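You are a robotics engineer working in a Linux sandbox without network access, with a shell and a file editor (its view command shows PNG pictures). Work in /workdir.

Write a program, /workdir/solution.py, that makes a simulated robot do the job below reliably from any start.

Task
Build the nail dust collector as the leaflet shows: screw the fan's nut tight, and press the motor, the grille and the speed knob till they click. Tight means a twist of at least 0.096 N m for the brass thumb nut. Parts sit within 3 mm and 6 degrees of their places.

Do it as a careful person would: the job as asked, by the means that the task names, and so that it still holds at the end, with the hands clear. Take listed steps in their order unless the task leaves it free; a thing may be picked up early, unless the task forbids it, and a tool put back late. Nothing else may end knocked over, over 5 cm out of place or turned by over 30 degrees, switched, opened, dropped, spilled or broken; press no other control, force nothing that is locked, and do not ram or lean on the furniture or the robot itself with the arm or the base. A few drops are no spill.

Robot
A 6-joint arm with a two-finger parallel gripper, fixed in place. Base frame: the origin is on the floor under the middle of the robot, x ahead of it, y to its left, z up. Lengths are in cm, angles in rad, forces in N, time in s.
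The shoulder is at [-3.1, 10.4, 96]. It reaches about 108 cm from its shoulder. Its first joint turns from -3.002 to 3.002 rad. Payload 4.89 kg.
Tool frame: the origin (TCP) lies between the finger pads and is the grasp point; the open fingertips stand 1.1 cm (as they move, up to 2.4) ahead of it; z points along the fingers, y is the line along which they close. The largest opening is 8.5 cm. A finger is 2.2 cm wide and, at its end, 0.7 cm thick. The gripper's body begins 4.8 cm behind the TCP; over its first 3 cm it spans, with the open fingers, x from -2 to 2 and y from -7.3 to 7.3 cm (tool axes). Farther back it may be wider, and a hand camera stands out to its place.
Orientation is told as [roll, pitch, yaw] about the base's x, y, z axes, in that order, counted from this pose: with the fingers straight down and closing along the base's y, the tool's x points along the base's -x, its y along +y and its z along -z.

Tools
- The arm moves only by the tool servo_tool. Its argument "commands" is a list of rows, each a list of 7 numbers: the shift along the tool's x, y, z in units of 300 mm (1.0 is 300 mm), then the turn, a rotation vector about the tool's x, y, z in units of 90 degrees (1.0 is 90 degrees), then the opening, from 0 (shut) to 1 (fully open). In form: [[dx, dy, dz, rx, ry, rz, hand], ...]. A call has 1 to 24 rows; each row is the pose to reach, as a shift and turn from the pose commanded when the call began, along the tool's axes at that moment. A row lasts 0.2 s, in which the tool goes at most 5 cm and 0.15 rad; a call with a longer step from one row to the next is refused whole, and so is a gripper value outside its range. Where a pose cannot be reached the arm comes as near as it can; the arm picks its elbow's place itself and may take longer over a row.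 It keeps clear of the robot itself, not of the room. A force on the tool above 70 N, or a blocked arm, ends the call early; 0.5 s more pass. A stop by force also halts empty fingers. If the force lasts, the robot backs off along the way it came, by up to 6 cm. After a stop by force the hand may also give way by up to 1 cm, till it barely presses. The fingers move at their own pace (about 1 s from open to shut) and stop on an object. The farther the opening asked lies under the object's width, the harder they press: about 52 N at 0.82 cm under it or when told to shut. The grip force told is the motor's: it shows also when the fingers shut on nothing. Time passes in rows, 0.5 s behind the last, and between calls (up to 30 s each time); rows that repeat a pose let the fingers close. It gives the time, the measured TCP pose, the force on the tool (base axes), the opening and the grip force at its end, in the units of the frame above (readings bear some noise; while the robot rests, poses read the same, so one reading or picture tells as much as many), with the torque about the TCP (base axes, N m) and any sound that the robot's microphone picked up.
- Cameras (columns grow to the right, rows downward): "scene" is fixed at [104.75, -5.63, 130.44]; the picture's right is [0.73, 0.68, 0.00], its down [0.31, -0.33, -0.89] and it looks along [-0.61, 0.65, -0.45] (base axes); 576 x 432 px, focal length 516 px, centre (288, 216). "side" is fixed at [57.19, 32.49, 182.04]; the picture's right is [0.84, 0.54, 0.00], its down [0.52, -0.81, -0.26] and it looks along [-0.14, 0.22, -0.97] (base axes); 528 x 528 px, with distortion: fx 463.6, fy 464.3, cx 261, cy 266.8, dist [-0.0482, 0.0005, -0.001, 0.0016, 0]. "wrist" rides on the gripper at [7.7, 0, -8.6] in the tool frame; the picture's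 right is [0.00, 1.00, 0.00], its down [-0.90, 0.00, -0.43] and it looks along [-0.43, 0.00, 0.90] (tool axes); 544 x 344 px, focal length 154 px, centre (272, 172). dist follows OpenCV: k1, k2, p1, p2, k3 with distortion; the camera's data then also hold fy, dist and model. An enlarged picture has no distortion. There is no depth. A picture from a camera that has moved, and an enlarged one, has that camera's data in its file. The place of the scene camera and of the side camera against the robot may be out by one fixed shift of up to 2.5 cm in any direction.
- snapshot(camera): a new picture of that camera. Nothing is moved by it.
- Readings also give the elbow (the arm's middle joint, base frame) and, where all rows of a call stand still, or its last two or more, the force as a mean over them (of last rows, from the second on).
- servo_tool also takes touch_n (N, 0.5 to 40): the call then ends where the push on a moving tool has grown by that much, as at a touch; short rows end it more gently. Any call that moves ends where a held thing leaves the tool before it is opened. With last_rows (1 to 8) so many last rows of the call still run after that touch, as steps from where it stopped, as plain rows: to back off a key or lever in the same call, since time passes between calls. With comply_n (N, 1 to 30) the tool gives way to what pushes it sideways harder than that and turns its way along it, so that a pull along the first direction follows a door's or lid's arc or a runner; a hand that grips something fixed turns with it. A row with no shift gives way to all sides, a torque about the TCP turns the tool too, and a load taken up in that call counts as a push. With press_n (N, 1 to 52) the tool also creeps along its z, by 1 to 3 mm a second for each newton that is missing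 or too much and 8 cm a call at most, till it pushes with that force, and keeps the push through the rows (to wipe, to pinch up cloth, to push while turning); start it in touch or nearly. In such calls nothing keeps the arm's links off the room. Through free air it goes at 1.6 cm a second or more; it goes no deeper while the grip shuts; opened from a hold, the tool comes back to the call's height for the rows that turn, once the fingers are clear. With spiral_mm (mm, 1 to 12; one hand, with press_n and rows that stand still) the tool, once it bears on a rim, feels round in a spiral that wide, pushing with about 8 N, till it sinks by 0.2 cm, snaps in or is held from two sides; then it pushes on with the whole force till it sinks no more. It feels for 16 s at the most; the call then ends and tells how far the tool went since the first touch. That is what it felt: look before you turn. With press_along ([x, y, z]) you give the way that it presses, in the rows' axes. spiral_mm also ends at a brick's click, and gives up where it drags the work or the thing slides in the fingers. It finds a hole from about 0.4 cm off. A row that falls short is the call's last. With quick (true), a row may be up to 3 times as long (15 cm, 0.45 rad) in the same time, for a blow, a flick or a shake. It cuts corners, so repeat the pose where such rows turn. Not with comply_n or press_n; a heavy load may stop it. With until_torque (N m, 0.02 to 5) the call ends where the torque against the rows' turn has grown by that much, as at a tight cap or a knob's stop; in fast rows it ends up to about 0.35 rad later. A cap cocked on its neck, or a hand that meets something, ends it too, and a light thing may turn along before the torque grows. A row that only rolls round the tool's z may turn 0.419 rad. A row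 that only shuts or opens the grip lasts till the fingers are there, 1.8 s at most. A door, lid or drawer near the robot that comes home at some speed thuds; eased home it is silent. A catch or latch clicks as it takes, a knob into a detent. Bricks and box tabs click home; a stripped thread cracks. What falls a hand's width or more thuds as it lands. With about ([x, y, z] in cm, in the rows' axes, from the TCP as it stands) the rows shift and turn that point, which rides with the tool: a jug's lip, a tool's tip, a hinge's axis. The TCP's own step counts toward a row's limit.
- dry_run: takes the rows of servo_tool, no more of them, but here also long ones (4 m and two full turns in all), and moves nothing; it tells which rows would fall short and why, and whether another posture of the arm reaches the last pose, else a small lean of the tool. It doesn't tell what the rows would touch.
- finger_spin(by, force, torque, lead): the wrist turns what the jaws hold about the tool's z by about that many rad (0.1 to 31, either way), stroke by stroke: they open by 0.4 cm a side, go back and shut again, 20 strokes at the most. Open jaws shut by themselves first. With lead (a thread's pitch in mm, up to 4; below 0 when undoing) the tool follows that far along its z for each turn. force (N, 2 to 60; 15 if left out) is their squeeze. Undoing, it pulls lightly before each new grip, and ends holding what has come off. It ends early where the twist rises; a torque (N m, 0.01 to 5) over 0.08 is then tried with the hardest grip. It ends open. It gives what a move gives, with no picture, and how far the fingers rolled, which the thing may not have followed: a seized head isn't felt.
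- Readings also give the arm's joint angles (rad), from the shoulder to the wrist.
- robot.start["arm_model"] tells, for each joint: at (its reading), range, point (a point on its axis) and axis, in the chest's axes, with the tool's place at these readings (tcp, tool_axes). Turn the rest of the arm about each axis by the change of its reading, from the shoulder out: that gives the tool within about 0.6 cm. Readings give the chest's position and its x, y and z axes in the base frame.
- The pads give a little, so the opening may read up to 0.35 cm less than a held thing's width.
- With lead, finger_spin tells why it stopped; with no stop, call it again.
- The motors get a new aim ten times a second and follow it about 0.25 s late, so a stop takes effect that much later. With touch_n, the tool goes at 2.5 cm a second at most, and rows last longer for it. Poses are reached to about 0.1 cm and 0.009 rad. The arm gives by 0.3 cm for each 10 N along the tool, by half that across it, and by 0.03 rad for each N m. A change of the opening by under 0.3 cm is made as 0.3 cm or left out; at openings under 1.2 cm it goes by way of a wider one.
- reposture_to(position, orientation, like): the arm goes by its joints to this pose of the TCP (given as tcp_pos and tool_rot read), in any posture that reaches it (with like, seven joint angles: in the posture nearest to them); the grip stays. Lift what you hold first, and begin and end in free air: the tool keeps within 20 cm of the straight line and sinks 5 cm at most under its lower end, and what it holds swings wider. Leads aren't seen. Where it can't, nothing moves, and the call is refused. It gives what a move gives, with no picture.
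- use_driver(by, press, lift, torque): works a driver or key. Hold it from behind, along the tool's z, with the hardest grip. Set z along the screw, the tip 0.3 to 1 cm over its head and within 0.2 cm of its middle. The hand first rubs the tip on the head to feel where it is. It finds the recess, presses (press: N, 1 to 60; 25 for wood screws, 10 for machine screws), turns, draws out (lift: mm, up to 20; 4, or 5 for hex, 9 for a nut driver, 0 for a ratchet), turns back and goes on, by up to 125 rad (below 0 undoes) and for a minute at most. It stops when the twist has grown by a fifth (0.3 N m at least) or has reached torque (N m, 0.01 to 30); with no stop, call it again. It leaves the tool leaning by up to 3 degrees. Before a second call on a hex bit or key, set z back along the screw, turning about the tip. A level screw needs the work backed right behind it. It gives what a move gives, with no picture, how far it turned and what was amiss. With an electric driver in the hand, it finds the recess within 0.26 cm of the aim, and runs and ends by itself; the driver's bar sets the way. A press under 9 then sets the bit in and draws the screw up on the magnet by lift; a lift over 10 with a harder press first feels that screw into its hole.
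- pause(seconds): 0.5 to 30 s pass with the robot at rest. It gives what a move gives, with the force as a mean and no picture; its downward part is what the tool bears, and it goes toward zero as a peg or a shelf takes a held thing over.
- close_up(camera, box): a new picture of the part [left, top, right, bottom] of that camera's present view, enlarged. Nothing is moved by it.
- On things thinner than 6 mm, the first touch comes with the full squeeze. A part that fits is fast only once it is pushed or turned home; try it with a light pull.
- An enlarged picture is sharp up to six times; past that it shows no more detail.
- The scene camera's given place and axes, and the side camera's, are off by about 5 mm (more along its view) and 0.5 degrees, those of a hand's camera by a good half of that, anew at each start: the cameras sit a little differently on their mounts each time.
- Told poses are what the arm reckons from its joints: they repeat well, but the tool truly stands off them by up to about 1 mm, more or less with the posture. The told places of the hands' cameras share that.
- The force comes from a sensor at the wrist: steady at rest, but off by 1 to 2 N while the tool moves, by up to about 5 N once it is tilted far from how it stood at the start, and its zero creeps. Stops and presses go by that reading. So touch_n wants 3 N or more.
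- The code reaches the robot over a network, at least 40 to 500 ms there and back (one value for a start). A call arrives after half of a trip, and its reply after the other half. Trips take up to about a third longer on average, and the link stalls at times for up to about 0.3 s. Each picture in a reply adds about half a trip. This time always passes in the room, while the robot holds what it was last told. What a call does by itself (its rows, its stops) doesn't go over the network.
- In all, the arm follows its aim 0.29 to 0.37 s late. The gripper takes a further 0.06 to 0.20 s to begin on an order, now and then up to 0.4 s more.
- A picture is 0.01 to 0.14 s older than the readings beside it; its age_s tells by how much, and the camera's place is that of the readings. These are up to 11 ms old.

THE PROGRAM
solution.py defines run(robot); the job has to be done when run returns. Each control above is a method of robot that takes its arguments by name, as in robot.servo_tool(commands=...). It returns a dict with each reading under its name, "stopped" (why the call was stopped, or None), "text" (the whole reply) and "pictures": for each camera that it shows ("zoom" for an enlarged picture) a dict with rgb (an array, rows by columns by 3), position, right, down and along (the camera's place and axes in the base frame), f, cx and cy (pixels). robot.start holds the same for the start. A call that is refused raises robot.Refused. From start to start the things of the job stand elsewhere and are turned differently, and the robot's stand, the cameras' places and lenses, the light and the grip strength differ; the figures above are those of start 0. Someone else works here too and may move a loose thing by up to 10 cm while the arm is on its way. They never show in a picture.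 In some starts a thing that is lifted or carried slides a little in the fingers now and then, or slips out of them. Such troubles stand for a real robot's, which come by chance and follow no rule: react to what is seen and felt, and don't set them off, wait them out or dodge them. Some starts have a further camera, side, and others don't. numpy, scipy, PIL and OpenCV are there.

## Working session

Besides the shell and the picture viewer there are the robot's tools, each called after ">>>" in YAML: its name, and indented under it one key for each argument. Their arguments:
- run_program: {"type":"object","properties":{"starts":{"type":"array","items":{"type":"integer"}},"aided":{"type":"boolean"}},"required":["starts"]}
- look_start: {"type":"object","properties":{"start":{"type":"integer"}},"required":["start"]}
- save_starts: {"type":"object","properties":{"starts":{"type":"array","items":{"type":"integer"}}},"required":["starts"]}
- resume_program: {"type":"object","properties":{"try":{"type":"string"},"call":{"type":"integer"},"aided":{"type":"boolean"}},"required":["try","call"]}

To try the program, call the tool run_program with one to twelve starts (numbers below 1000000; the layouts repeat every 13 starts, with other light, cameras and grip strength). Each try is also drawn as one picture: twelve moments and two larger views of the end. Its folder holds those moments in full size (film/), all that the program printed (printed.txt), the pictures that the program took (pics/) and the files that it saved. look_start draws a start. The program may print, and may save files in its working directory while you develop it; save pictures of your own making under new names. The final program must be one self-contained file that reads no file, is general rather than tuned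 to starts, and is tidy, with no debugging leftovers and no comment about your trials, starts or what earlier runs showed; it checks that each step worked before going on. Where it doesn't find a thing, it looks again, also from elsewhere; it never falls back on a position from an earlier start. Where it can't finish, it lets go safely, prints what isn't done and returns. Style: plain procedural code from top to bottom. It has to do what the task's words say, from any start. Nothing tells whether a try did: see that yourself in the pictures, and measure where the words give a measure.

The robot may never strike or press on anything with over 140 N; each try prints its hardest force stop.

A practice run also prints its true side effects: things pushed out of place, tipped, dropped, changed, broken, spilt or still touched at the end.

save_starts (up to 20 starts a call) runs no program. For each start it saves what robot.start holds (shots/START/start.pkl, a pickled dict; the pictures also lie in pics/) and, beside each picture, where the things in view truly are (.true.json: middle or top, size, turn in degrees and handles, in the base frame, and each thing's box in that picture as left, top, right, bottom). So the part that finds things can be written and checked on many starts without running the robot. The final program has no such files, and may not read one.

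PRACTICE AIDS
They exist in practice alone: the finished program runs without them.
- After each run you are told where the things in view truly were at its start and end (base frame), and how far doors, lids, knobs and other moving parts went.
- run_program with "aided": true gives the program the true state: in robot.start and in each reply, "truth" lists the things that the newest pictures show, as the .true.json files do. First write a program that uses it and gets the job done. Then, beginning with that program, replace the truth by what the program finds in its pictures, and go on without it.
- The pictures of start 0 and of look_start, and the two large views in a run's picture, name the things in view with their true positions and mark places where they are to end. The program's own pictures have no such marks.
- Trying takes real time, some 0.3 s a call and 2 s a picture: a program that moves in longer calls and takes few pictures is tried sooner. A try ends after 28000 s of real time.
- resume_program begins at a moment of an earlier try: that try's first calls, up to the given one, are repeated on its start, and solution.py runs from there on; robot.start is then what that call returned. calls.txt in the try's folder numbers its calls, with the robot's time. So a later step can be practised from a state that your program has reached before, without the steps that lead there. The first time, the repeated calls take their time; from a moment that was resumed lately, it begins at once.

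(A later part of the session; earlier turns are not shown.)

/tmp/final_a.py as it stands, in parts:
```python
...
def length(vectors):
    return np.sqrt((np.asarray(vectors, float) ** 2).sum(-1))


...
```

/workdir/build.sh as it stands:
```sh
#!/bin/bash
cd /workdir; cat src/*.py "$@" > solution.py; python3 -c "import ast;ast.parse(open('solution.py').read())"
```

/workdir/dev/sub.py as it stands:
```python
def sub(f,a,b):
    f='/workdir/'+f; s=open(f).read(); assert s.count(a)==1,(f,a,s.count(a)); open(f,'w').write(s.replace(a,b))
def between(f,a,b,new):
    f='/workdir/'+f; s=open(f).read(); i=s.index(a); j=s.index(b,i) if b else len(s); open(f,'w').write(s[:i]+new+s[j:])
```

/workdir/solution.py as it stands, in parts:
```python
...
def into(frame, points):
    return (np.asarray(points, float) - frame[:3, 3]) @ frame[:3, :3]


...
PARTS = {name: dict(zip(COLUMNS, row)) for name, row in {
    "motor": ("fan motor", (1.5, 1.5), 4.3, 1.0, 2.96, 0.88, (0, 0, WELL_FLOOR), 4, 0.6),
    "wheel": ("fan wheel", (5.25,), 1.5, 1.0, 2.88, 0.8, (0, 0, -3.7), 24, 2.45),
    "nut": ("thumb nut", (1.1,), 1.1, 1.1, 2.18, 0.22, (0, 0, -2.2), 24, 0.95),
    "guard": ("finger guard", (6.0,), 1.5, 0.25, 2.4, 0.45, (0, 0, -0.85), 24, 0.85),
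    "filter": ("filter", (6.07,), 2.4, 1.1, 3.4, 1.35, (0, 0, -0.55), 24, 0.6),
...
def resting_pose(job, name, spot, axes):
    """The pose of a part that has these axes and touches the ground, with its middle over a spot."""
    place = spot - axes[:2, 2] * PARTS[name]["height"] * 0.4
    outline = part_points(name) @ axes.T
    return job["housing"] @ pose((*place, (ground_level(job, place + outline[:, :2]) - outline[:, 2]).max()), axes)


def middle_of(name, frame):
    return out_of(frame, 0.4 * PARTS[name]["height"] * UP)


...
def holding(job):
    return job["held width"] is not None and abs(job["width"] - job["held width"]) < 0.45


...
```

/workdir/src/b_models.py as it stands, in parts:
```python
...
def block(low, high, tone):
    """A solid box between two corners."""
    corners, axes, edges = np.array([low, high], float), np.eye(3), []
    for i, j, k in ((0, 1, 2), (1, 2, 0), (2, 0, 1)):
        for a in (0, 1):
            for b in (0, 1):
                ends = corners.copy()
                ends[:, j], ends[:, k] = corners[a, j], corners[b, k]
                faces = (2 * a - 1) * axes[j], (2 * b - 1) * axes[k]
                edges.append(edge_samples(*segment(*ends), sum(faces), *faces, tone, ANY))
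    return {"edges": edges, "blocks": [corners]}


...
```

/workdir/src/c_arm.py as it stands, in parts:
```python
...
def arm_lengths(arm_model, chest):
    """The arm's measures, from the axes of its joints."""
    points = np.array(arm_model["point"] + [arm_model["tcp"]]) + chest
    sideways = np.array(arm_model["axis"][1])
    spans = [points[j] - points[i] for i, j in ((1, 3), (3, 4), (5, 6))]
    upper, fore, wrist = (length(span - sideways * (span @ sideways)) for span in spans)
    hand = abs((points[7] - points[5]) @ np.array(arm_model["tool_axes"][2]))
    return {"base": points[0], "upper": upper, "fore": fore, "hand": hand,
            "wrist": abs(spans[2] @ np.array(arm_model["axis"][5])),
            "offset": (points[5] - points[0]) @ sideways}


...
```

```bash
cd /workdir && cat src/g_handling.py src/h_job.py
```

```text
# ---------------------------------------------------------------- looking closely, picking and placing

CARRY_HEIGHT, DRAG = 3.3, 2.2


def safe_height(job, tool, load):
    """The least height at which a tool pose clears all that may be under the hand, its load and the wrist.
    A load is kept low over the board, and is only raised near the housing and the leaflet."""
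    outline = hand_points(job["width"]) if load is None else np.vstack([hand_points(job["width"]), load])
    points = into(job["housing"], np.vstack([out_of(tool, outline), posture(job, tool)["links"]]))
    radii = np.r_[np.zeros(len(outline)), [6] * 3]
    high = (box_gap(points[:, :2], *HOUSING_BOX[:, :2]) < 4 + radii) | (points[:, 1] > 14) | (load is None)
    lack = np.where(high, 0, BOARD_BOX[1, 2]) + CARRY_HEIGHT + radii - points[:, 2]
    return tool[2, 3] + max(0, lack.max())


def travel(job, goal, load=None):
    """Goes to a tool pose in one arch over everything on the way. Load: points of a held part, in tool axes."""
    steps = [job["tool"]] + path(job, [goal], 3.0)
    heights = [safe_height(job, step, load) for step in steps]
    heights = np.minimum(np.maximum.accumulate(heights), np.maximum.accumulate(heights[::-1])[::-1])
    stops = [within_reach(job, shifted(step, (height - step[2, 3]) * UP), 0.5) for step, height in zip(steps, heights)]
    if load is None:
        return move(job, *stops, goal)
    return move(job, *stops) and move(job, goal, pace=0.5, touch_n=12)


def look_from_two_sides(job, centre, radius, height):
    """Two pictures of a place, from sides where the housing hides it least."""
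    top, options = max(centre[2] + 10.5, job["housing"][2, 3] + CARRY_HEIGHT + 1.5), []
    for higher in range(0, 40, 4):
        for turn in np.arange(-8, 9) * 0.3 if len(options) < 3 else ():
            tool = hover(job, np.array([*centre[:2], top]), higher, turn)
            eye = (tool @ job["mount"])[:3, 3]
            hidden_share = hidden_by_housing(job["housing"], around(centre, min(radius, 2), 1), eye).mean()
            if effort(job, tool, hand_points(FULL_OPENING), None) < np.inf:
                options.append((4 * hidden_share + 0.05 * abs(turn), eye, tool))
    pairs = [(first[0] + second[0] - min(length(first[1] - second[1]), 10) / 10, first[2], second[2])
             for index, first in enumerate(options) for second in options[:index]]
    tools = min(pairs, key=lambda pair: pair[0])[1:]
    job["grip"], views = FULL_OPENING, []
    for tool in sorted(tools, key=lambda tool: length(rotvec(tool[:3, :3] @ job["tool"][:3, :3].T))):
        travel(job, tool)
        views.append(photo(job, around(centre, radius, height)))
    return views


def look_closely(job, name, guess):
    """Measures a part that is thought to have about this pose, and notes it. Tells whether it is there."""
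    part = PARTS[name]
    for _ in range(3):
        outline = out_of(guess, part_points(name))
        foot = np.array([*middle_of(name, guess)[:2], outline[:, 2].min()])
        views = look_from_two_sides(job, foot, max(part["half"][0], part["height"] / 2) + 2, np.ptp(outline[:, 2]))
        spot = into(job["housing"], foot)[:2]
        tries = [refit_at_rest(job, name, views, guess, 0.3, 0.1, COARSE[2:] + FINE), recognise(job, name, views, spot)]
        if best_fits(tries, 1)[0][1] < 0.65:
            tries.append(recognise_fallen(job, name, views, spot, [guess]))
        found, quality = best_fits(tries, 1)[0]
        well_in_view = length(middle_of(name, found) - middle_of(name, guess)) < 1.8
        if quality < (0.5 if well_in_view else 0.4):
            break
        guess = which_way_up(job, name, views, levelled(job, name, views, found, quality), guess)
        if well_in_view:
            job["places"][name], job["views"] = guess, views
            return True
    return False


def comb(job, name, spot):
    """The poses of a part that best fit two pictures of the ground round a spot, whatever the colours are."""
    views = look_from_two_sides(job, out_of(job["housing"], (*spot, ground_level(job, spot[None])[0])), 7, 2)
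    rings = ((0, 1), (4, 4)) if PARTS[name]["half"][0] > 4 else ((0, 1), (2, 6), (3.8, 10))
    found = [recognise_fallen(job, name, views, spot + radius * heading(2 * np.pi * step / count)[:2])
             for radius, count in rings for step in range(count)]
    return [frame for frame, quality in best_fits(found, 2) if quality > 0.35]


def search(job, name, near):
    """Yields the poses that a lost part may have, looking from more and more places."""
    yield from survey(job, SURVEYS[0], name, near)
    if length(near) < 12:
        yield from comb(job, name, np.zeros(2))
    yield from survey(job, SURVEYS[1], name, near)
    yield from comb(job, name, near)


def locate(job, name):
    """Measures a part where it was last seen, or else searches for it."""
    last_seen = job["places"].pop(name, None)
    if last_seen is not None and look_closely(job, name, last_seen):
        return True
    near = into(job["housing"], (job["tool"] if last_seen is None else last_seen)[:3, 3])[:2]
    return any(look_closely(job, name, guess) for guess in search(job, name, near))


def check_housing(job):
    """Measures the housing again, in case it has been moved on the board."""
    before = job["housing"]
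    views = look_from_two_sides(job, before[:3, 3], 16, 0)
    for view in views:
        view["blockers"] += [(frame, MODELS[name]) for name, frame in job["places"].items()]
    for shifts, turns in (((0,), (0,)), (np.arange(-10, 11, 2), (-0.3, 0, 0.3))):
        guesses = [before @ pose((x, y, 0), rot(z=turn)) for x in shifts for y in shifts for turn in turns]
        tries = [fit(job, views, HOUSING_FACE, guess, [1, 1, 0, 0, 0, 0.1], [1.2] + COARSE) for guess in guesses]
        frame, quality = fit(job, views, HOUSING_FACE, best_fits(tries, 1)[0][0], [0.3, 0.3, 0, 0, 0, 0.02], FINE)
        if quality > 0.4:
            break
    if quality > 0.4 and length(out_of(frame, HOUSING_BOX) - out_of(before, HOUSING_BOX)).max() > 0.17:
        job["housing"], job["board"] = frame, job["board"] + into(frame, before[:3, 3])
        for name in job["fitted"]:
            job["places"][name] = frame @ inverse(before) @ job["places"][name]


def pick(job, name, tool, width):
    """Takes a part with this grip and lifts it a little. Gives its pose in the hand, or None."""
    frame = job["places"][name]
    job["grip"] = width + SPARE_OPENING
    above = out_of(frame, part_points(name))[:, 2].max() + 1.5 - out_of(tool, hand_points(job["grip"]))[:, 2].min()
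    way_in = UP - tool[2, 1] * tool[:3, 1]
    start = shifted(tool, above * way_in / way_in[2])
    travel(job, start)
    view = photo(job, out_of(frame, part_points(name, 0.8)))
    seen, _ = refit(job, name, job["views"] + [view], frame, 0.1, 0.02)
    if refit(job, name, [view], seen, 0.05, 0.01, FINE[-3:])[1] < 0.3:
        return None
    tool, frame = (shifted(item, seen[:3, 3] - frame[:3, 3]) for item in (tool, frame))
    short_by = 0.3 + 0.4 * min(job["misses"], 2)
    if not move(job, tool, pace=0.45, touch_n=6) and job["tool"][2, 3] < tool[2, 3] + short_by:
        tool = shifted(job["tool"], 0.25 * UP)
        move(job, tool)
    if length(job["tool"][:3, 3] - tool[:3, 3]) < 0.3:
        held = inverse(job["tool"]) @ frame
        held[1, 3] -= (held[:3, 3] + held[:3, 2] * PARTS[name]["height"] / 2)[1]
        set_grip(job, width - 0.6 if name == "pad" else 0)
        if max(0.4, min(width, PARTS[name]["width"], PARTS[name]["height"]) - 0.5) < job["width"] < width + 1.0:
            job["held width"] = job["width"]
            move(job, shifted(job["tool"], 2 * UP), pace=0.7)
            return held
        set_grip(job, width + SPARE_OPENING)
    move(job, start, pace=1)
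    return None


def holding(job):
    return job["held width"] is not None and abs(job["width"] - job["held width"]) < 0.45


def pose_in_hand(job, name, held):
    """Measures how a part sits in the fingers, in case it has shifted."""
    view = photo(job, out_of(job["tool"] @ held, part_points(name, 1.0)))
    frame, quality = refit(job, name, [view], view["tool"] @ held, 0.25, 0.05, [0.5, 0.4] + FINE)
    return inverse(view["tool"]) @ frame if quality > 0.3 else held


def let_go(job):
    """Opens the fingers a little, if they hold something, and draws them off upward."""
    if holding(job):
        set_grip(job, job["held width"] + 0.9)
    job["held width"] = None
    move(job, shifted(job["tool"], 3 * UP), pace=1)


def touch_with_fingers(job, name, point):
    """Lowers the shut fingers onto a part at about this point. Leaning fingers touch it with their edge."""
    options = [(abs(lean), grip_pose(point, 0, 0, yaw, 0.15 * lean) @ pose((-0.95 * lean, 0, 0)))
               for yaw in np.arange(12) * np.pi / 6 for lean in (0, 1, -1)]
    tool = min(options, key=lambda option: option[0] + effort(job, option[1], hand_points(0), name))[1]
    job["grip"] = 0
    travel(job, shifted(tool, max(1.0, job["housing"][2, 3] + CARRY_HEIGHT - point[2]) * UP))
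    move(job, shifted(tool, -UP), pace=0.25, touch_n=4)


def drag_clear(job, name):
    """Drags a part that cannot be gripped a little way toward more room, with the shut fingers on its top."""
    middle = middle_of(name, job["places"][name])
    ways = np.array([heading(angle) for angle in np.arange(5) * 2 * np.pi / 5 + job["misses"]])
    ground = ground_level(job, into(job["housing"], np.vstack([middle, middle + DRAG * ways]))[:, :2])
    way = ways[np.argmax(room_gap(job, middle + DRAG * ways, name) - np.abs(ground[1:] - ground[0]))]
    touch_with_fingers(job, name, middle + 0.4 * way + 0.3 * PARTS[name]["height"] * UP)
    send(job, [shifted(job["tool"], share * DRAG * way) for share in np.linspace(0, 1, 12)], press_n=6, touch_n=15)
    move(job, shifted(job["tool"], 3 * UP), pace=1)
    job["places"][name] = shifted(job["places"][name], DRAG / 2 * way)


def press(job, force, **options):
    """Pushes down with this force. It aims a little toward the robot, since the arm gives outward under load."""
    way = unit(-UP - 0.14 * heading(bearing_of(job, job["tool"][:3, 3]))) if not options else -UP
    along = [float(value) for value in way @ job["tool"][:3, :3]]
    return send(job, [job["tool"]] * 5, press_n=force, press_along=along, **options)


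def press_till_click(job):
    before = job["catches"]
    for force in (20, 36, 52, 52):
        press(job, force)
        if job["catches"] > before:
            break
    press(job, 1)


def lower_onto(job, name, held, goals, entry):
    """Takes a held part to the best of the goals and lowers it there from this height until it touches.
    Gives its pose in the hand. It stops where it is if the part slips out."""
    goal = best_goal(job, name, held, job["width"], goals)[0]
    above = shifted(goal @ inverse(held), (entry + 0.8) * UP)
    if holding(job) and not travel(job, above, out_of(held, part_points(name))) and holding(job):
        move(job, shifted(job["tool"], UP), pace=0.5)
    if not holding(job):
        return held
    held = pose_in_hand(job, name, held)
    if PARTS[name]["ways"] > 4:
        turn = rotvec(goal[:3, :3] @ (job["tool"] @ held)[:3, :3].T)
        goal = pose(goal[:3, 3], rot(z=-turn[2]) @ goal[:3, :3])
    tool = goal @ inverse(held)
    if move(job, shifted(tool, (entry + 0.35) * UP), pace=0.5, touch_n=12):
        move(job, shifted(tool, -0.5 * UP), pace=0.25, touch_n=4)
    return held




# ---------------------------------------------------------------- the job

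SNAP_FITS = ("motor", "grille", "knob")
THREAD_TIP, THREAD_PITCH_MM, NUT_TORQUE = -1.34, 1.25, 0.2
TRIES = 16


def off_seat(job, name, frame):
    """How far a part is from its seat, sideways and in height."""
    off = into(job["housing"], middle_of(name, frame)) - middle_of(name, pose(PARTS[name]["seat"]))
    return length(off[:2]), off[2]


def on_seat(job, name, frame, above=0.2):
    sideways, height = off_seat(job, name, frame)
    return sideways < 0.25 and -0.3 < height < above and slant(frame) < 0.16


def tighten(job):
    """Runs the nut down the thread, until a fresh grip meets the full twist at once. Tells whether it did."""
    part = PARTS["nut"]
    centre = out_of(job["housing"], part["seat"])
    centre[2] = job["places"]["nut"][2, 3]
    for _ in range(7):
        tool = grip_pose(centre + 0.3 * UP, part["width"], 0, bearing_of(job, centre), 0)
        job["grip"] = part["width"] + 1.0
        if length(job["tool"][:3, 3] - tool[:3, 3]) > 1:
            travel(job, shifted(tool, 2 * UP))
        move(job, shifted(tool, 0.4 * UP), tool, pace=0.4, touch_n=6)
        reply = record(job, job["robot"].finger_spin(by=12.5, lead=THREAD_PITCH_MM, torque=NUT_TORQUE))
        turned, twisted = reply["fingers rolled"], "twist" in reply["text"]
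        centre[2] -= turned / (2 * np.pi) * THREAD_PITCH_MM / 10
        if turned < 1.5:
            break
    move(job, shifted(job["tool"], 3 * UP), pace=1)
    job["places"]["nut"] = pose(centre)
    return twisted and turned < 1.5


def catches_undone(job, names):
    """How many of the catches of these parts do not hold."""
    return sum(name in SNAP_FITS for name in names) - job["catches"]


def seat_held_part(job, name, held, goals):
    """Lowers a held part into its seat, feeling for the way in where it is blocked, and presses it home.
    Gives its pose in the hand, and whether it has to be put aside."""
    for _ in range(3):
        held = lower_onto(job, name, held, goals, PARTS[name]["entry"])
        for options in ({}, {"spiral_mm": 3}):
            if holding(job):
                press(job, 7, **options)
            if not holding(job):
                return held, False
            if off_seat(job, name, job["tool"] @ held)[1] < 0.35:
                if catches_undone(job, job["fitted"] + [name]) > 0:
                    press_till_click(job)
                return held, False
    return held, True


def start_held_nut(job, name, held, goals):
    """Sets the held nut on the tip of the thread and gives it its first turn under a light push.
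    A nut that slides over the thread is upside down. Gives its pose in the hand, and whether to put it aside."""
    held = lower_onto(job, name, held, goals, PARTS[name]["entry"])
    nut = job["tool"] @ held
    above_tip = into(job["housing"], nut[:3, 3])[2] - THREAD_TIP
    if not holding(job) or above_tip > 0.3:
        return held, holding(job)
    if above_tip < -0.45:
        return overturned(name, held), True
    axis, turns = pose(nut[:3, 3]), np.arange(0.13, min(2.6 - posture(job, job["tool"])["roll"], 3.0), 0.13)
    send(job, [axis @ pose(axes=rot(z=-turn)) @ inverse(axis) @ job["tool"] for turn in turns], press_n=3)
    return held, False


def handle(job, name):
    """Takes a loose part one step on: into its seat, or to a better place on the board.
    If it slips out, it is expected right below. If it cannot be gripped, it is dragged to where it can."""
    grip, goals, to_seat = plan(job, name)
    if grip is None or job["misses"] % 4 == 3:
        job["misses"] += 1
        drag_clear(job, name)
        return
    held, aside = pick(job, name, *grip), False
    job["misses"] = job["misses"] + 1 if held is None else 0
    if held is None:
        return
    if to_seat:
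        held, aside = (start_held_nut if name == "nut" else seat_held_part)(job, name, held, goals)
    if aside:
        goals = rests(job, name, rot(x=np.pi * (slant(job["tool"] @ held) > UPSIDE_DOWN))) or [job["places"][name]]
    if aside or not to_seat:
        held = lower_onto(job, name, held, goals, 1.0)
    frame = job["tool"] @ held
    below = resting_pose(job, name, into(job["housing"], middle_of(name, frame))[:2], frame[:3, :3])
    job["places"][name] = frame if holding(job) else below
    let_go(job)
    if aside:
        check_housing(job)


def mend_catches(job, names):
    """Presses on these parts with the shut fingers, the last one first, until all their catches hold.
    The guard bars the way to the motor."""
    for name in reversed(names):
        if name in SNAP_FITS and catches_undone(job, names) > 0 and (name != "motor" or "guard" not in names):
            touch_with_fingers(job, name, out_of(job["places"][name], PARTS[name]["height"] * UP))
            press_till_click(job)
            move(job, shifted(job["tool"], 3 * UP), pace=1)


def install(job, name):
    """Fits one part and checks that it sits right and that all catches so far hold. Tells whether they do."""
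    names, tight = job["fitted"] + [name], False
    for attempt in range(TRIES):
        if not locate(job, name):
            return False
        frame = job["places"][name]
        if off_seat(job, name, frame)[0] < 1.5 and not on_seat(job, name, frame, 1.1):
            check_housing(job)
        caught = catches_undone(job, names) <= 0
        if name == "nut" and not tight and on_seat(job, name, frame, 1.1):
            tight = tighten(job)
        elif caught and on_seat(job, name, frame, 0.3 if tight else 0.2):
            return True
        elif not caught and on_seat(job, name, frame, 0.45) and (tight or attempt % 4 < 3):
            mend_catches(job, names)
        elif tight:
            return False
        else:
            handle(job, name)
    return False


def build(job):
    if find_housing(job):
        for name in PARTS:
            if not install(job, name):
                return
            job["fitted"].append(name)


def withdraw(job):
    """Sets down whatever the hand still holds, and takes the hand clear of the work."""
    if holding(job):
        move(job, shifted(job["tool"], -15 * UP), pace=0.4, touch_n=5)
        let_go(job)
    move(job, within_reach(job, shifted(job["tool"], 12 * UP)))


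def run(robot):
    job = {"robot": robot, "arm": arm_lengths(robot.start["arm_model"], robot.start["chest position"]),
           "mount": CAMERA_MOUNT, "board": BOARD_BOX, "grip": FULL_OPENING, "held width": None,
           "catches": 0, "misses": 0, "places": {}, "first maps": {}, "fitted": []}
    record(job, robot.start)
    for step in (build, withdraw):
        try:
            step(job)
        except robot.Refused as refusal:
            print("The robot refused a call:", refusal)
    left = [part["label"] for name, part in PARTS.items() if name not in job["fitted"]]
    if catches_undone(job, job["fitted"]) > 0:
        left.append("a catch that has come undone")
    print("Not done: " + ", ".join(left) + "." if left else "The dust collector is built.")
```

```bash
cd /workdir && python3 - <<'E'
exec(open('dev/sub.py').read())
sub('src/c_arm.py','upper, fore, wrist = (length(span - sideways * (span @ sideways)) for span in spans)','upper, fore = (length(span - sideways * (span @ sideways)) for span in spans[:2])')
sub('src/b_models.py','for i, j, k in ((0, 1, 2), (1, 2, 0), (2, 0, 1)):','for j, k in ((1, 2), (2, 0), (0, 1)):')
import glob
for f in sorted(glob.glob('src/*.py')):
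    s=open(f).read().rstrip('\n')+'\n'
    if not f.endswith('h_job.py'): s+='\n\n'
    open(f,'w').write(s)
E
./build.sh; python3 - <<'E'
import re
s=open('/workdir/solution.py').read()
print(len(s.splitlines()), max(map(len,s.splitlines())), len(re.findall(r'\n\n\n\n',s)), 'open(' in s, 'pickle' in s, 'truth' in s)
E
python3 -m pyflakes solution.py 2>&1 | head; cp solution.py /tmp/final_b.py; diff /tmp/final_a.py /tmp/final_b.py
```

```text
1527 120 1 False False False
python3.13: No module named pyflakes
129c129
<     for i, j, k in ((0, 1, 2), (1, 2, 0), (2, 0, 1)):
---
>     for j, k in ((1, 2), (2, 0), (0, 1)):
263c263
<     upper, fore, wrist = (length(span - sideways * (span @ sideways)) for span in spans)
---
>     upper, fore = (length(span - sideways * (span @ sideways)) for span in spans[:2])
```

```bash
cd /workdir && python3 - <<'E'
import re
s=open('/workdir/solution.py').read()
for m in re.finditer(r'\n\n\n\n',s): print(s[:m.start()].count('\n'), repr(s[m.start()-60:m.end()+60]))
E
tail -c 200 src/g_handling.py | cat -A | tail -5; head -3 src/h_job.py | cat -A
```

```text
1357 'fted(tool, -0.5 * UP), pace=0.25, touch_n=4)\n    return held\n\n\n\n\n# ---------------------------------------------------------'
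    if move(job, shifted(tool, (entry + 0.35) * UP), pace=0.5, touch_n=12):$
        move(job, shifted(tool, -0.5 * UP), pace=0.25, touch_n=4)$
    return held$
$
$
$
$
# ---------------------------------------------------------------- the job$
```

```bash
cd /workdir && sed -i '1,2d' src/h_job.py && head -3 src/h_job.py && ./build.sh && grep -c "" solution.py && python3 - <<'E'
import re,ast
s=open('/workdir/solution.py').read()
print(len(re.findall(r'\n\n\n\n',s)))
t=ast.parse(s)
# unused top-level names
names=[n.name for n in t.body if isinstance(n,ast.FunctionDef)]
for n in t.body:
    if isinstance(n,ast.Assign):
        for tg in n.targets:
            names+= [x.id for x in ast.walk(tg) if isinstance(x,ast.Name)]
loads=[x.id for x in ast.walk(t) if isinstance(x,ast.Name) and isinstance(x.ctx,ast.Load)]
print([n for n in names if n not in loads])
for f in t.body:
    if isinstance(f,ast.FunctionDef):
        st={x.id for x in ast.walk(f) if isinstance(x,ast.Name) and isinstance(x.ctx,ast.Store)}|{a.arg for a in f.args.args}
        ld={x.id for x in ast.walk(f) if isinstance(x,ast.Name) and isinstance(x.ctx,ast.Load)}
        u=st-ld-{'_'}
        if u: print(f.name,u)
E
cp solution.py /tmp/final_b.py
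```

```text
# ---------------------------------------------------------------- the job

SNAP_FITS = ("motor", "grille", "knob")
1525
0
['run']
```

>>> run_program:
  starts: [77,78,79,80,81,82,83,84,85,86,87,88]

```text
start 77: the program ran to its end; ended at 641 s after 247 calls; force stops 0; side effects: none; picture: runs/032_start77/film.png
truly, at the start (base frame, cm): fan wheel middle [18.4, 44.4, 75.5], turned 53.0 degrees; finger guard middle [76.8, 63.7, 75.5], turned 94.0 degrees; pleated filter middle [16.4, 65.6, 76.0], turned -1.0 degrees; wrist pad middle [40.5, 42.3, 76.0], turned 3.0 degrees; fan motor middle [52.4, 36.7, 75.5], turned 26.0 degrees; brass thumb nut middle [28.4, 44.1, 75.3], turned 103.0 degrees; top grille middle [76.8, 42.9, 75.8], turned 48.0 degrees; speed knob middle [54.8, 44.0, 75.7], turned 45.0 degrees; brown parts board middle [47.0, 53.5, 74.4], turned 0.0 degrees; dust collector housing middle [47.0, 58.4, 78.4], turned 0.0 degrees
truly, at the end (base frame, cm): fan wheel middle [47.0, 60.8, 78.1], turned 38.0 degrees; finger guard middle [47.0, 60.7, 80.8], turned 94.0 degrees; pleated filter middle [47.1, 60.7, 81.6], turned -31.0 degrees; wrist pad middle [47.0, 51.4, 81.5], turned 0.0 degrees; fan motor middle [47.0, 60.7, 77.6], turned -179.0 degrees; brass thumb nut middle [47.0, 60.7, 79.4], turned 123.0 degrees; top grille middle [47.0, 60.7, 82.1], turned 123.0 degrees; speed knob middle [55.2, 65.7, 82.0], turned 0.0 degrees; dust collector housing middle [47.0, 58.4, 78.4], turned 0.0 degrees; brown parts board middle [47.0, 53.5, 74.4], turned 0.0 degrees; dust collector leaflet middle [48.9, 86.5, 87.3], turned 11.0 degrees
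The dust collector is built.

start 78: the program ran to its end; ended at 566 s after 214 calls; force stops 0; side effects: none; picture: runs/032_start78/film.png
truly, at the start (base frame, cm): fan wheel middle [17.2, 53.7, 75.5], turned 59.0 degrees; finger guard middle [73.8, 74.2, 75.5], turned -142.0 degrees; pleated filter middle [26.1, 73.0, 76.0], turned -57.0 degrees; wrist pad middle [36.9, 51.1, 76.0], turned -148.0 degrees; fan motor middle [51.3, 45.2, 76.1], turned -123.0 degrees; brass thumb nut middle [57.7, 53.0, 75.3], turned 67.0 degrees; top grille middle [71.6, 51.8, 75.9], turned 50.0 degrees; speed knob middle [60.3, 66.6, 75.7], turned 88.0 degrees; wrist cushion middle [-20.3, 65.9, 75.9], turned 2.0 degrees
truly, at the end (base frame, cm): fan wheel middle [46.9, 70.8, 78.1], turned 44.0 degrees; finger guard middle [47.0, 70.7, 80.8], turned -142.0 degrees; pleated filter middle [47.0, 70.7, 81.6], turned -69.0 degrees; wrist pad middle [47.0, 61.3, 81.5], turned 180.0 degrees; fan motor middle [47.0, 70.7, 77.6], turned 179.0 degrees; brass thumb nut middle [47.0, 70.7, 79.4], turned 37.0 degrees; top grille middle [47.0, 70.7, 82.1], turned 65.0 degrees; speed knob middle [55.2, 75.7, 82.0], turned -46.0 degrees; dust collector housing middle [47.0, 68.4, 78.4], turned 0.0 degrees; brown parts board middle [47.0, 63.5, 74.4], turned 0.0 degrees; dust collector leaflet middle [36.0, 94.4, 87.3], turned -6.0 degrees
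The dust collector is built.

start 79: the program ran to its end; ended at 631 s after 238 calls; force stops 0; side effects: none; picture: runs/032_start79/film.png
truly, at the start (base frame, cm): fan wheel middle [14.8, 65.3, 75.5], turned -13.0 degrees; finger guard middle [64.4, 84.1, 75.5], turned -112.0 degrees; pleated filter middle [22.9, 84.5, 76.0], turned -1.0 degrees; wrist pad middle [35.5, 62.3, 76.0], turned 3.0 degrees; fan motor middle [26.7, 71.8, 76.3], turned -145.0 degrees; brass thumb nut middle [55.3, 64.6, 75.3], turned 149.0 degrees; top grille middle [70.6, 64.9, 75.9], turned 97.0 degrees; speed knob middle [55.1, 69.8, 75.7], turned -155.0 degrees; dust collector housing middle [42.0, 78.4, 78.4], turned 0.0 degrees; brown parts board middle [42.0, 73.5, 74.4], turned 0.0 degrees
truly, at the end (base frame, cm): fan wheel middle [42.1, 80.8, 78.1], turned -29.0 degrees; finger guard middle [42.1, 80.7, 80.8], turned -112.0 degrees; pleated filter middle [42.1, 80.7, 81.6], turned -16.0 degrees; wrist pad middle [42.0, 71.3, 81.5], turned 0.0 degrees; fan motor middle [42.0, 80.7, 77.6], turned 1.0 degrees; brass thumb nut middle [42.0, 80.7, 79.4], turned 123.0 degrees; top grille middle [42.0, 80.7, 82.1], turned 113.0 degrees; speed knob middle [50.2, 85.6, 82.0], turned 101.0 degrees; dust collector housing middle [42.0, 78.4, 78.4], turned 0.0 degrees; brown parts board middle [42.0, 73.5, 74.4], turned 0.0 degrees; dust collector leaflet middle [46.7, 105.9, 87.3], turned 2.0 degrees
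The dust collector is built.

start 80: the program ran to its end; ended at 790 s after 269 calls; force stops 0; side effects: none; picture: runs/032_start80/film.png
truly, at the start (base frame, cm): fan wheel middle [15.5, 46.2, 75.6], turned -55.0 degrees; finger guard middle [68.2, 63.4, 75.5], turned -66.0 degrees; pleated filter middle [16.3, 64.4, 76.0], turned -172.0 degrees; wrist pad middle [33.1, 40.3, 76.0], turned -36.0 degrees; fan motor middle [30.7, 52.7, 76.3], turned 46.0 degrees; brass thumb nut middle [58.2, 45.3, 75.3], turned 160.0 degrees; top grille middle [74.6, 42.5, 75.9], turned 10.0 degrees; speed knob middle [57.4, 41.1, 75.7], turned 161.0 degrees; dust collector housing middle [47.0, 58.4, 78.4], turned 0.0 degrees; brown parts board middle [47.0, 53.5, 74.4], turned 0.0 degrees
truly, at the end (base frame, cm): fan wheel middle [47.1, 60.9, 78.1], turned -9.0 degrees; finger guard middle [47.1, 60.7, 80.8], turned -51.0 degrees; pleated filter middle [47.1, 60.7, 81.6], turned 158.0 degrees; wrist pad middle [47.0, 51.4, 81.5], turned 0.0 degrees; fan motor middle [47.0, 60.7, 77.6], turned 1.0 degrees; brass thumb nut middle [47.0, 60.7, 79.4], turned 119.0 degrees; top grille middle [47.0, 60.7, 82.1], turned 103.0 degrees; speed knob middle [55.2, 65.7, 82.0], turned 180.0 degrees; dust collector housing middle [47.0, 58.4, 78.4], turned 0.0 degrees; brown parts board middle [47.0, 53.5, 74.4], turned 0.0 degrees; dust collector leaflet middle [52.1, 88.0, 87.3], turned 1.0 degrees
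The dust collector is built.

start 81: the program ran to its end; ended at 619 s after 247 calls; force stops 0; side effects: none; picture: runs/032_start81/film.png
truly, at the start (base frame, cm): fan wheel middle [13.0, 51.6, 75.5], turned -6.0 degrees; finger guard middle [66.0, 66.5, 75.5], turned 0.0 degrees; pleated filter middle [13.7, 67.5, 76.0], turned 120.0 degrees; wrist pad middle [35.5, 47.3, 76.0], turned 3.0 degrees; fan motor middle [29.1, 61.9, 76.3], turned 63.0 degrees; brass thumb nut middle [44.5, 41.6, 74.5], turned 1.0 degrees; top grille middle [65.8, 50.7, 75.9], turned 0.0 degrees; speed knob middle [56.8, 58.0, 75.7], turned 0.0 degrees; brown parts board middle [42.0, 58.5, 74.4], turned 0.0 degrees; dust collector housing middle [42.0, 63.4, 78.4], turned 0.0 degrees
truly, at the end (base frame, cm): fan wheel middle [42.1, 65.8, 78.1], turned -21.0 degrees; finger guard middle [42.0, 65.7, 80.8], turned 0.0 degrees; pleated filter middle [42.1, 65.7, 81.6], turned 90.0 degrees; wrist pad middle [42.0, 56.4, 81.5], turned 0.0 degrees; fan motor middle [42.0, 65.7, 77.6], turned 89.0 degrees; brass thumb nut middle [42.0, 65.7, 79.4], turned -45.0 degrees; top grille middle [42.0, 65.7, 82.1], turned 15.0 degrees; speed knob middle [50.2, 70.7, 82.0], turned 45.0 degrees; dust collector housing middle [42.0, 63.4, 78.4], turned 0.0 degrees; brown parts board middle [42.0, 58.5, 74.4], turned 0.0 degrees; dust collector leaflet middle [55.3, 87.4, 87.3], turned 5.0 degrees
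The dust collector is built.

start 82: the program ran to its end; ended at 649 s after 264 calls; force stops 0; side effects: none; picture: runs/032_start82/film.png
truly, at the start (base frame, cm): fan wheel middle [16.7, 54.5, 75.5], turned 67.0 degrees; finger guard middle [66.5, 79.7, 75.5], turned 0.0 degrees; pleated filter middle [20.9, 79.7, 76.0], turned 160.0 degrees; wrist pad middle [35.5, 57.3, 76.0], turned 3.0 degrees; fan motor middle [48.6, 60.6, 76.3], turned 40.0 degrees; brass thumb nut middle [54.1, 54.1, 75.3], turned -121.0 degrees; top grille middle [71.0, 57.9, 75.8], turned 165.0 degrees; speed knob middle [55.7, 61.4, 75.7], turned 161.0 degrees
truly, at the end (base frame, cm): fan wheel middle [41.9, 75.7, 78.1], turned 67.0 degrees; finger guard middle [42.0, 75.7, 80.8], turned 15.0 degrees; pleated filter middle [42.0, 75.7, 81.6], turned 145.0 degrees; wrist pad middle [42.0, 66.3, 81.5], turned 0.0 degrees; fan motor middle [42.0, 75.7, 77.6], turned -1.0 degrees; brass thumb nut middle [42.0, 75.7, 79.4], turned -106.0 degrees; top grille middle [42.0, 75.7, 82.1], turned -105.0 degrees; speed knob middle [50.2, 80.7, 82.0], turned -119.0 degrees; dust collector housing middle [42.0, 73.4, 78.4], turned 0.0 degrees; brown parts board middle [42.0, 68.5, 74.4], turned 0.0 degrees; dust collector leaflet middle [43.4, 101.0, 87.3], turned -4.0 degrees
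The dust collector is built.

start 83: the program ran to its end; ended at 699 s after 247 calls; force stops 0; side effects: none; picture: runs/032_start83/film.png
truly, at the start (base frame, cm): fan wheel middle [15.3, 50.5, 75.5], turned -156.0 degrees; finger guard middle [71.0, 66.5, 75.5], turned 0.0 degrees; pleated filter middle [17.9, 74.9, 75.9], turned 101.0 degrees; wrist pad middle [40.1, 43.2, 76.0], turned -24.0 degrees; fan motor middle [32.6, 62.3, 76.3], turned 44.0 degrees; brass thumb nut middle [62.0, 43.5, 75.3], turned 54.0 degrees; top grille middle [76.3, 47.5, 75.8], turned 67.0 degrees; speed knob middle [62.8, 52.4, 75.7], turned 14.0 degrees; brown parts board middle [47.0, 58.5, 74.4], turned 0.0 degrees; dust collector housing middle [47.0, 63.4, 78.4], turned 0.0 degrees
truly, at the end (base frame, cm): fan wheel middle [47.2, 65.7, 78.1], turned -111.0 degrees; finger guard middle [47.1, 65.7, 80.8], turned 0.0 degrees; pleated filter middle [47.1, 65.7, 81.6], turned 56.0 degrees; wrist pad middle [47.0, 56.4, 81.5], turned 0.0 degrees; fan motor middle [47.0, 65.7, 77.6], turned 91.0 degrees; brass thumb nut middle [47.0, 65.7, 79.4], turned 71.0 degrees; top grille middle [47.0, 65.7, 82.1], turned 142.0 degrees; speed knob middle [55.3, 70.7, 82.0], turned 45.0 degrees; dust collector housing middle [47.0, 63.4, 78.4], turned 0.0 degrees; brown parts board middle [47.0, 58.5, 74.4], turned 0.0 degrees; dust collector leaflet middle [49.4, 93.3, 87.3], turned -12.0 degrees
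The dust collector is built.

start 84: the program ran to its end; ended at 602 s after 231 calls; force stops 0; side effects: none; picture: runs/032_start84/film.png
truly, at the start (base frame, cm): fan wheel middle [18.8, 45.5, 75.5], turned 50.0 degrees; finger guard middle [71.0, 66.5, 75.5], turned 0.0 degrees; pleated filter middle [22.6, 69.9, 76.0], turned 80.0 degrees; wrist pad middle [35.8, 46.0, 76.0], turned -157.0 degrees; fan motor middle [58.2, 48.0, 76.3], turned -79.0 degrees; brass thumb nut middle [57.0, 42.5, 75.1], turned 143.0 degrees; top grille middle [75.7, 48.7, 75.9], turned -38.0 degrees; speed knob middle [50.8, 46.2, 75.7], turned 115.0 degrees; brown parts board middle [47.0, 58.5, 74.4], turned 0.0 degrees; dust collector housing middle [47.0, 63.4, 78.4], turned 0.0 degrees
truly, at the end (base frame, cm): fan wheel middle [46.9, 65.8, 78.1], turned 35.0 degrees; finger guard middle [47.0, 65.8, 80.8], turned 0.0 degrees; pleated filter middle [47.1, 65.7, 81.6], turned 65.0 degrees; wrist pad middle [47.0, 56.4, 81.5], turned 180.0 degrees; fan motor middle [47.0, 65.7, 77.6], turned 91.0 degrees; brass thumb nut middle [47.0, 65.7, 79.4], turned 89.0 degrees; top grille middle [47.0, 65.7, 82.1], turned -23.0 degrees; speed knob middle [55.2, 70.7, 82.0], turned 133.0 degrees; dust collector housing middle [47.0, 63.4, 78.4], turned 0.0 degrees; brown parts board middle [47.0, 58.5, 74.4], turned 0.0 degrees; dust collector leaflet middle [56.0, 91.6, 87.3], turned 3.0 degrees
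The dust collector is built.

start 85: the program ran to its end; ended at 705 s after 272 calls; force stops 0; side effects: none; picture: runs/032_start85/film.png
truly, at the start (base frame, cm): fan wheel middle [24.2, 54.7, 75.5], turned 54.0 degrees; finger guard middle [71.0, 76.5, 75.5], turned 0.0 degrees; pleated filter middle [23.6, 79.3, 76.0], turned -150.0 degrees; wrist pad middle [43.1, 58.6, 76.0], turned 171.0 degrees; fan motor middle [54.6, 52.2, 75.6], turned -144.0 degrees; brass thumb nut middle [61.9, 60.5, 75.3], turned -7.0 degrees; top grille middle [75.3, 56.2, 75.8], turned 163.0 degrees; speed knob middle [61.8, 68.0, 75.7], turned 0.0 degrees; wrist cushion middle [-20.3, 70.9, 75.9], turned 2.0 degrees; walnut bridge middle [-26.0, 78.6, 75.6], turned 1.0 degrees; bamboo tray middle [-26.0, 76.1, 75.1], turned 0.0 degrees
truly, at the end (base frame, cm): fan wheel middle [46.9, 75.8, 78.1], turned 58.0 degrees; finger guard middle [47.0, 75.7, 80.8], turned 16.0 degrees; pleated filter middle [47.0, 75.7, 81.6], turned -180.0 degrees; wrist pad middle [47.1, 66.4, 81.5], turned 180.0 degrees; fan motor middle [47.0, 75.7, 77.6], turned 180.0 degrees; brass thumb nut middle [47.0, 75.7, 79.4], turned 61.0 degrees; top grille middle [47.0, 75.7, 82.1], turned -106.0 degrees; speed knob middle [55.2, 80.7, 82.0], turned 60.0 degrees; dust collector housing middle [47.0, 73.4, 78.4], turned 0.0 degrees; brown parts board middle [47.0, 68.5, 74.4], turned 0.0 degrees; dust collector leaflet middle [53.7, 101.5, 87.3], turned 4.0 degrees
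The dust collector is built.

start 86: the program ran to its end; ended at 619 s after 248 calls; force stops 0; side effects: none; picture: runs/032_start86/film.png
truly, at the start (base frame, cm): fan wheel middle [15.8, 54.5, 75.5], turned 45.0 degrees; finger guard middle [76.2, 73.5, 75.5], turned 16.0 degrees; pleated filter middle [20.9, 78.8, 76.0], turned -89.0 degrees; wrist pad middle [40.5, 57.3, 76.0], turned 3.0 degrees; fan motor middle [57.1, 54.9, 76.3], turned 59.0 degrees; brass thumb nut middle [38.4, 52.2, 75.0], turned 26.0 degrees; top grille middle [73.7, 56.3, 75.9], turned -66.0 degrees; speed knob middle [51.0, 60.4, 75.7], turned 150.0 degrees; wrist cushion middle [-20.3, 70.9, 75.9], turned 2.0 degrees
truly, at the end (base frame, cm): fan wheel middle [46.9, 75.8, 78.1], turned 45.0 degrees; finger guard middle [47.1, 75.7, 80.8], turned 31.0 degrees; pleated filter middle [47.0, 75.7, 81.6], turned -103.0 degrees; wrist pad middle [47.0, 66.3, 81.5], turned 0.0 degrees; fan motor middle [47.0, 75.7, 77.6], turned 91.0 degrees; brass thumb nut middle [47.0, 75.7, 79.4], turned -22.0 degrees; top grille middle [47.0, 75.7, 82.1], turned 23.0 degrees; speed knob middle [55.2, 80.7, 82.0], turned 151.0 degrees; dust collector housing middle [47.0, 73.4, 78.4], turned 0.0 degrees; brown parts board middle [47.0, 68.5, 74.4], turned 0.0 degrees; dust collector leaflet middle [54.1, 101.5, 87.3], turned 7.0 degrees
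The dust collector is built.

start 87: the program ran to its end; ended at 706 s after 249 calls; force stops 0; side effects: none; picture: runs/032_start87/film.png
truly, at the start (base frame, cm): fan wheel middle [27.9, 48.0, 75.5], turned -87.0 degrees; finger guard middle [82.9, 71.1, 75.5], turned -93.0 degrees; pleated filter middle [32.3, 68.4, 76.0], turned -38.0 degrees; wrist pad middle [42.2, 45.2, 76.0], turned -48.0 degrees; fan motor middle [66.4, 62.7, 76.3], turned -23.0 degrees; brass thumb nut middle [64.8, 44.7, 75.3], turned 113.0 degrees; top grille middle [81.8, 49.0, 75.9], turned 115.0 degrees; speed knob middle [52.2, 47.6, 75.7], turned 11.0 degrees; brown parts board middle [52.0, 58.5, 74.4], turned 0.0 degrees; dust collector housing middle [52.0, 63.4, 78.4], turned 0.0 degrees
truly, at the end (base frame, cm): fan wheel middle [52.2, 65.7, 78.1], turned -88.0 degrees; finger guard middle [52.0, 65.7, 80.8], turned -138.0 degrees; pleated filter middle [52.0, 65.6, 81.6], turned -53.0 degrees; wrist pad middle [52.0, 56.4, 81.5], turned 0.0 degrees; fan motor middle [52.0, 65.7, 77.6], turned -1.0 degrees; brass thumb nut middle [52.0, 65.7, 79.4], turned 136.0 degrees; top grille middle [52.0, 65.7, 82.1], turned 133.0 degrees; speed knob middle [60.2, 70.7, 82.0], turned 1.0 degrees; dust collector housing middle [52.0, 63.4, 78.4], turned 0.0 degrees; brown parts board middle [52.0, 58.5, 74.4], turned 0.0 degrees; dust collector leaflet middle [50.0, 91.2, 87.3], turned -9.0 degrees
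The dust collector is built.

start 88: the program ran to its end; ended at 554 s after 231 calls; force stops 0; side effects: none; picture: runs/032_start88/film.png
truly, at the start (base frame, cm): fan wheel middle [27.6, 47.4, 75.5], turned -147.0 degrees; finger guard middle [81.0, 66.5, 75.5], turned 0.0 degrees; pleated filter middle [30.8, 72.5, 76.0], turned -85.0 degrees; wrist pad middle [52.8, 49.2, 76.0], turned -179.0 degrees; fan motor middle [65.6, 40.5, 76.1], turned -72.0 degrees; brass thumb nut middle [42.6, 46.8, 75.3], turned 70.0 degrees; top grille middle [84.1, 49.4, 75.9], turned 118.0 degrees; speed knob middle [72.7, 50.5, 75.7], turned -90.0 degrees; dust collector housing middle [57.0, 63.4, 78.4], turned 0.0 degrees
truly, at the end (base frame, cm): fan wheel middle [57.1, 65.5, 78.1], turned -136.0 degrees; finger guard middle [57.0, 65.7, 80.8], turned 0.0 degrees; pleated filter middle [57.0, 65.6, 81.6], turned -99.0 degrees; wrist pad middle [57.0, 56.3, 81.5], turned 180.0 degrees; fan motor middle [57.0, 65.7, 77.6], turned -91.0 degrees; brass thumb nut middle [57.0, 65.7, 79.4], turned 87.0 degrees; top grille middle [57.0, 65.7, 82.1], turned 134.0 degrees; speed knob middle [65.2, 70.7, 82.0], turned -45.0 degrees; dust collector housing middle [57.0, 63.4, 78.4], turned 0.0 degrees; brown parts board middle [57.0, 58.5, 74.4], turned 0.0 degrees; dust collector leaflet middle [66.2, 90.3, 87.3], turned -11.0 degrees
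The dust collector is built.
```

View /workdir/runs/032_start80/film.png

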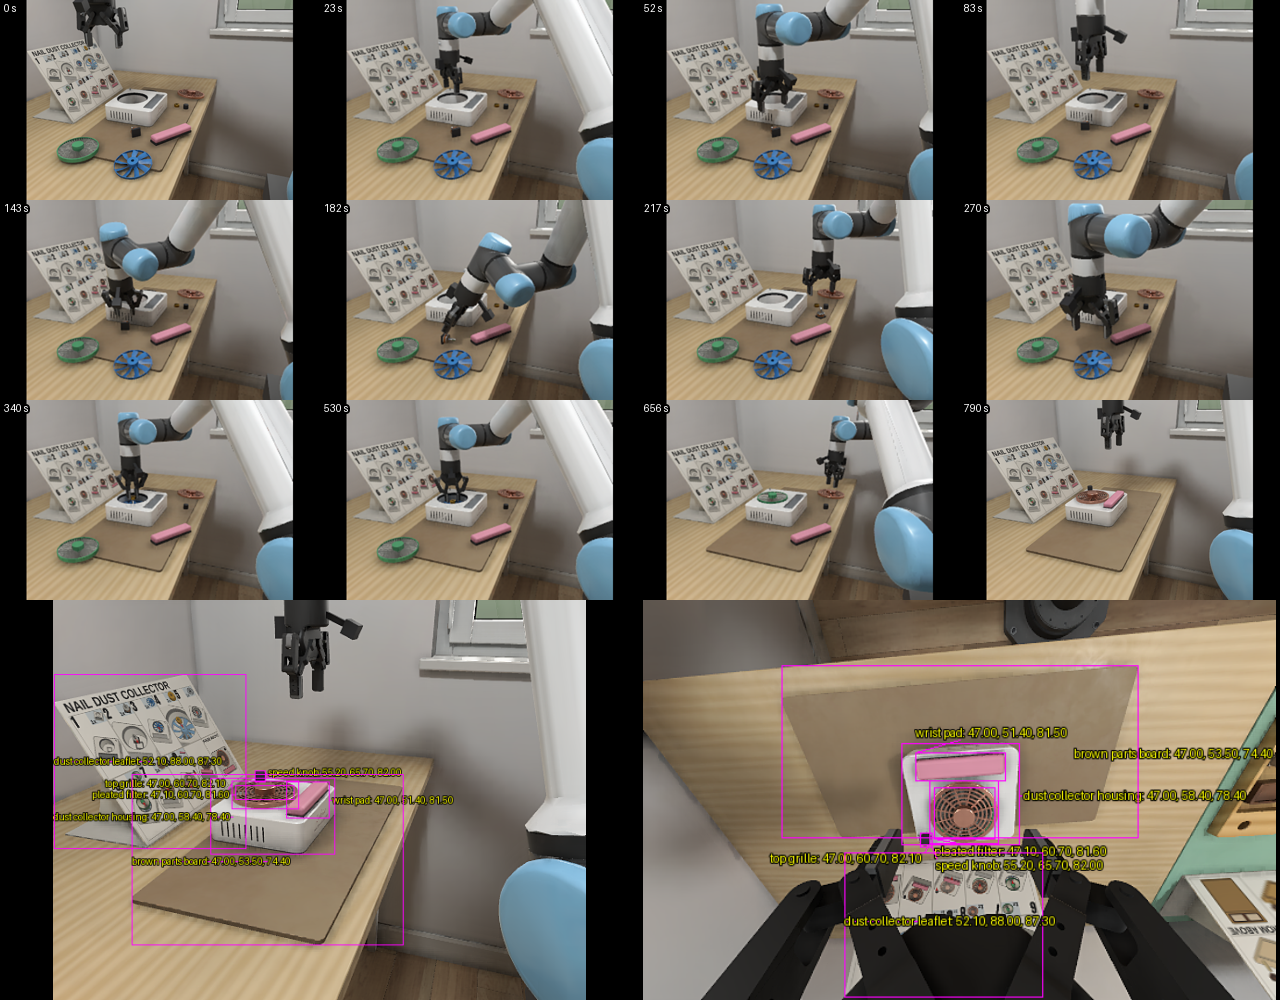

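```bash
cd /workdir && ls runs/032_start80 && head -5 runs/032_start80/calls.txt | cut -c1-300 && grep -n -i "spin" runs/032_start80/calls.txt | cut -c1-400; for d in runs/032_*; do echo "$d: $(grep -c -i 'left the tool' $d/calls.txt) lost, $(grep -c -i thud $d/calls.txt) thud, $(grep -c -i spin $d/calls.txt) spins"; done
```

```text
calls.txt
film
film.png
pics
printed.txt
solution.py
1 0.2 s snapshot
2 3.9 s servo_tool
3 4.2 s close_up
4 7.0 s servo_tool
5 7.5 s close_up
147:147 420.3 s finger_spin
149:149 474.8 s finger_spin
151:151 529.5 s finger_spin
153:153 544.9 s finger_spin
runs/032_start77: 0 lost, 0 thud, 4 spins
runs/032_start78: 0 lost, 0 thud, 4 spins
runs/032_start79: 0 lost, 0 thud, 4 spins
runs/032_start80: 0 lost, 0 thud, 4 spins
runs/032_start81: 0 lost, 0 thud, 4 spins
runs/032_start82: 0 lost, 0 thud, 4 spins
runs/032_start83: 0 lost, 0 thud, 4 spins
runs/032_start84: 0 lost, 0 thud, 4 spins
runs/032_start85: 0 lost, 0 thud, 4 spins
runs/032_start86: 0 lost, 0 thud, 4 spins
runs/032_start87: 0 lost, 0 thud, 4 spins
runs/032_start88: 0 lost, 0 thud, 4 spins
```

```bash
cd /workdir && python3 - <<'E'
exec(open('dev/sub.py').read())
sub('src/h_job.py','''    below = resting_pose(job, name, into(job["housing"], middle_of(name, frame))[:2], frame[:3, :3])
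    job["places"][name] = frame if holding(job) else below
''','''    if not holding(job):
        print(f"The {PARTS[name]['label']} has slipped out of the fingers.")
        frame = resting_pose(job, name, into(job["housing"], middle_of(name, frame))[:2], frame[:3, :3])
    job["places"][name] = frame
''')
E
./build.sh && diff /tmp/final_b.py solution.py; cp solution.py /tmp/final_c.py
cat > chk.py <<'E'
import re,sys
E
rm chk.py
```

```text
1456,1457c1456,1459
<     below = resting_pose(job, name, into(job["housing"], middle_of(name, frame))[:2], frame[:3, :3])
<     job["places"][name] = frame if holding(job) else below
---
>     if not holding(job):
>         print(f"The {PARTS[name]['label']} has slipped out of the fingers.")
>         frame = resting_pose(job, name, into(job["housing"], middle_of(name, frame))[:2], frame[:3, :3])
>     job["places"][name] = frame
```

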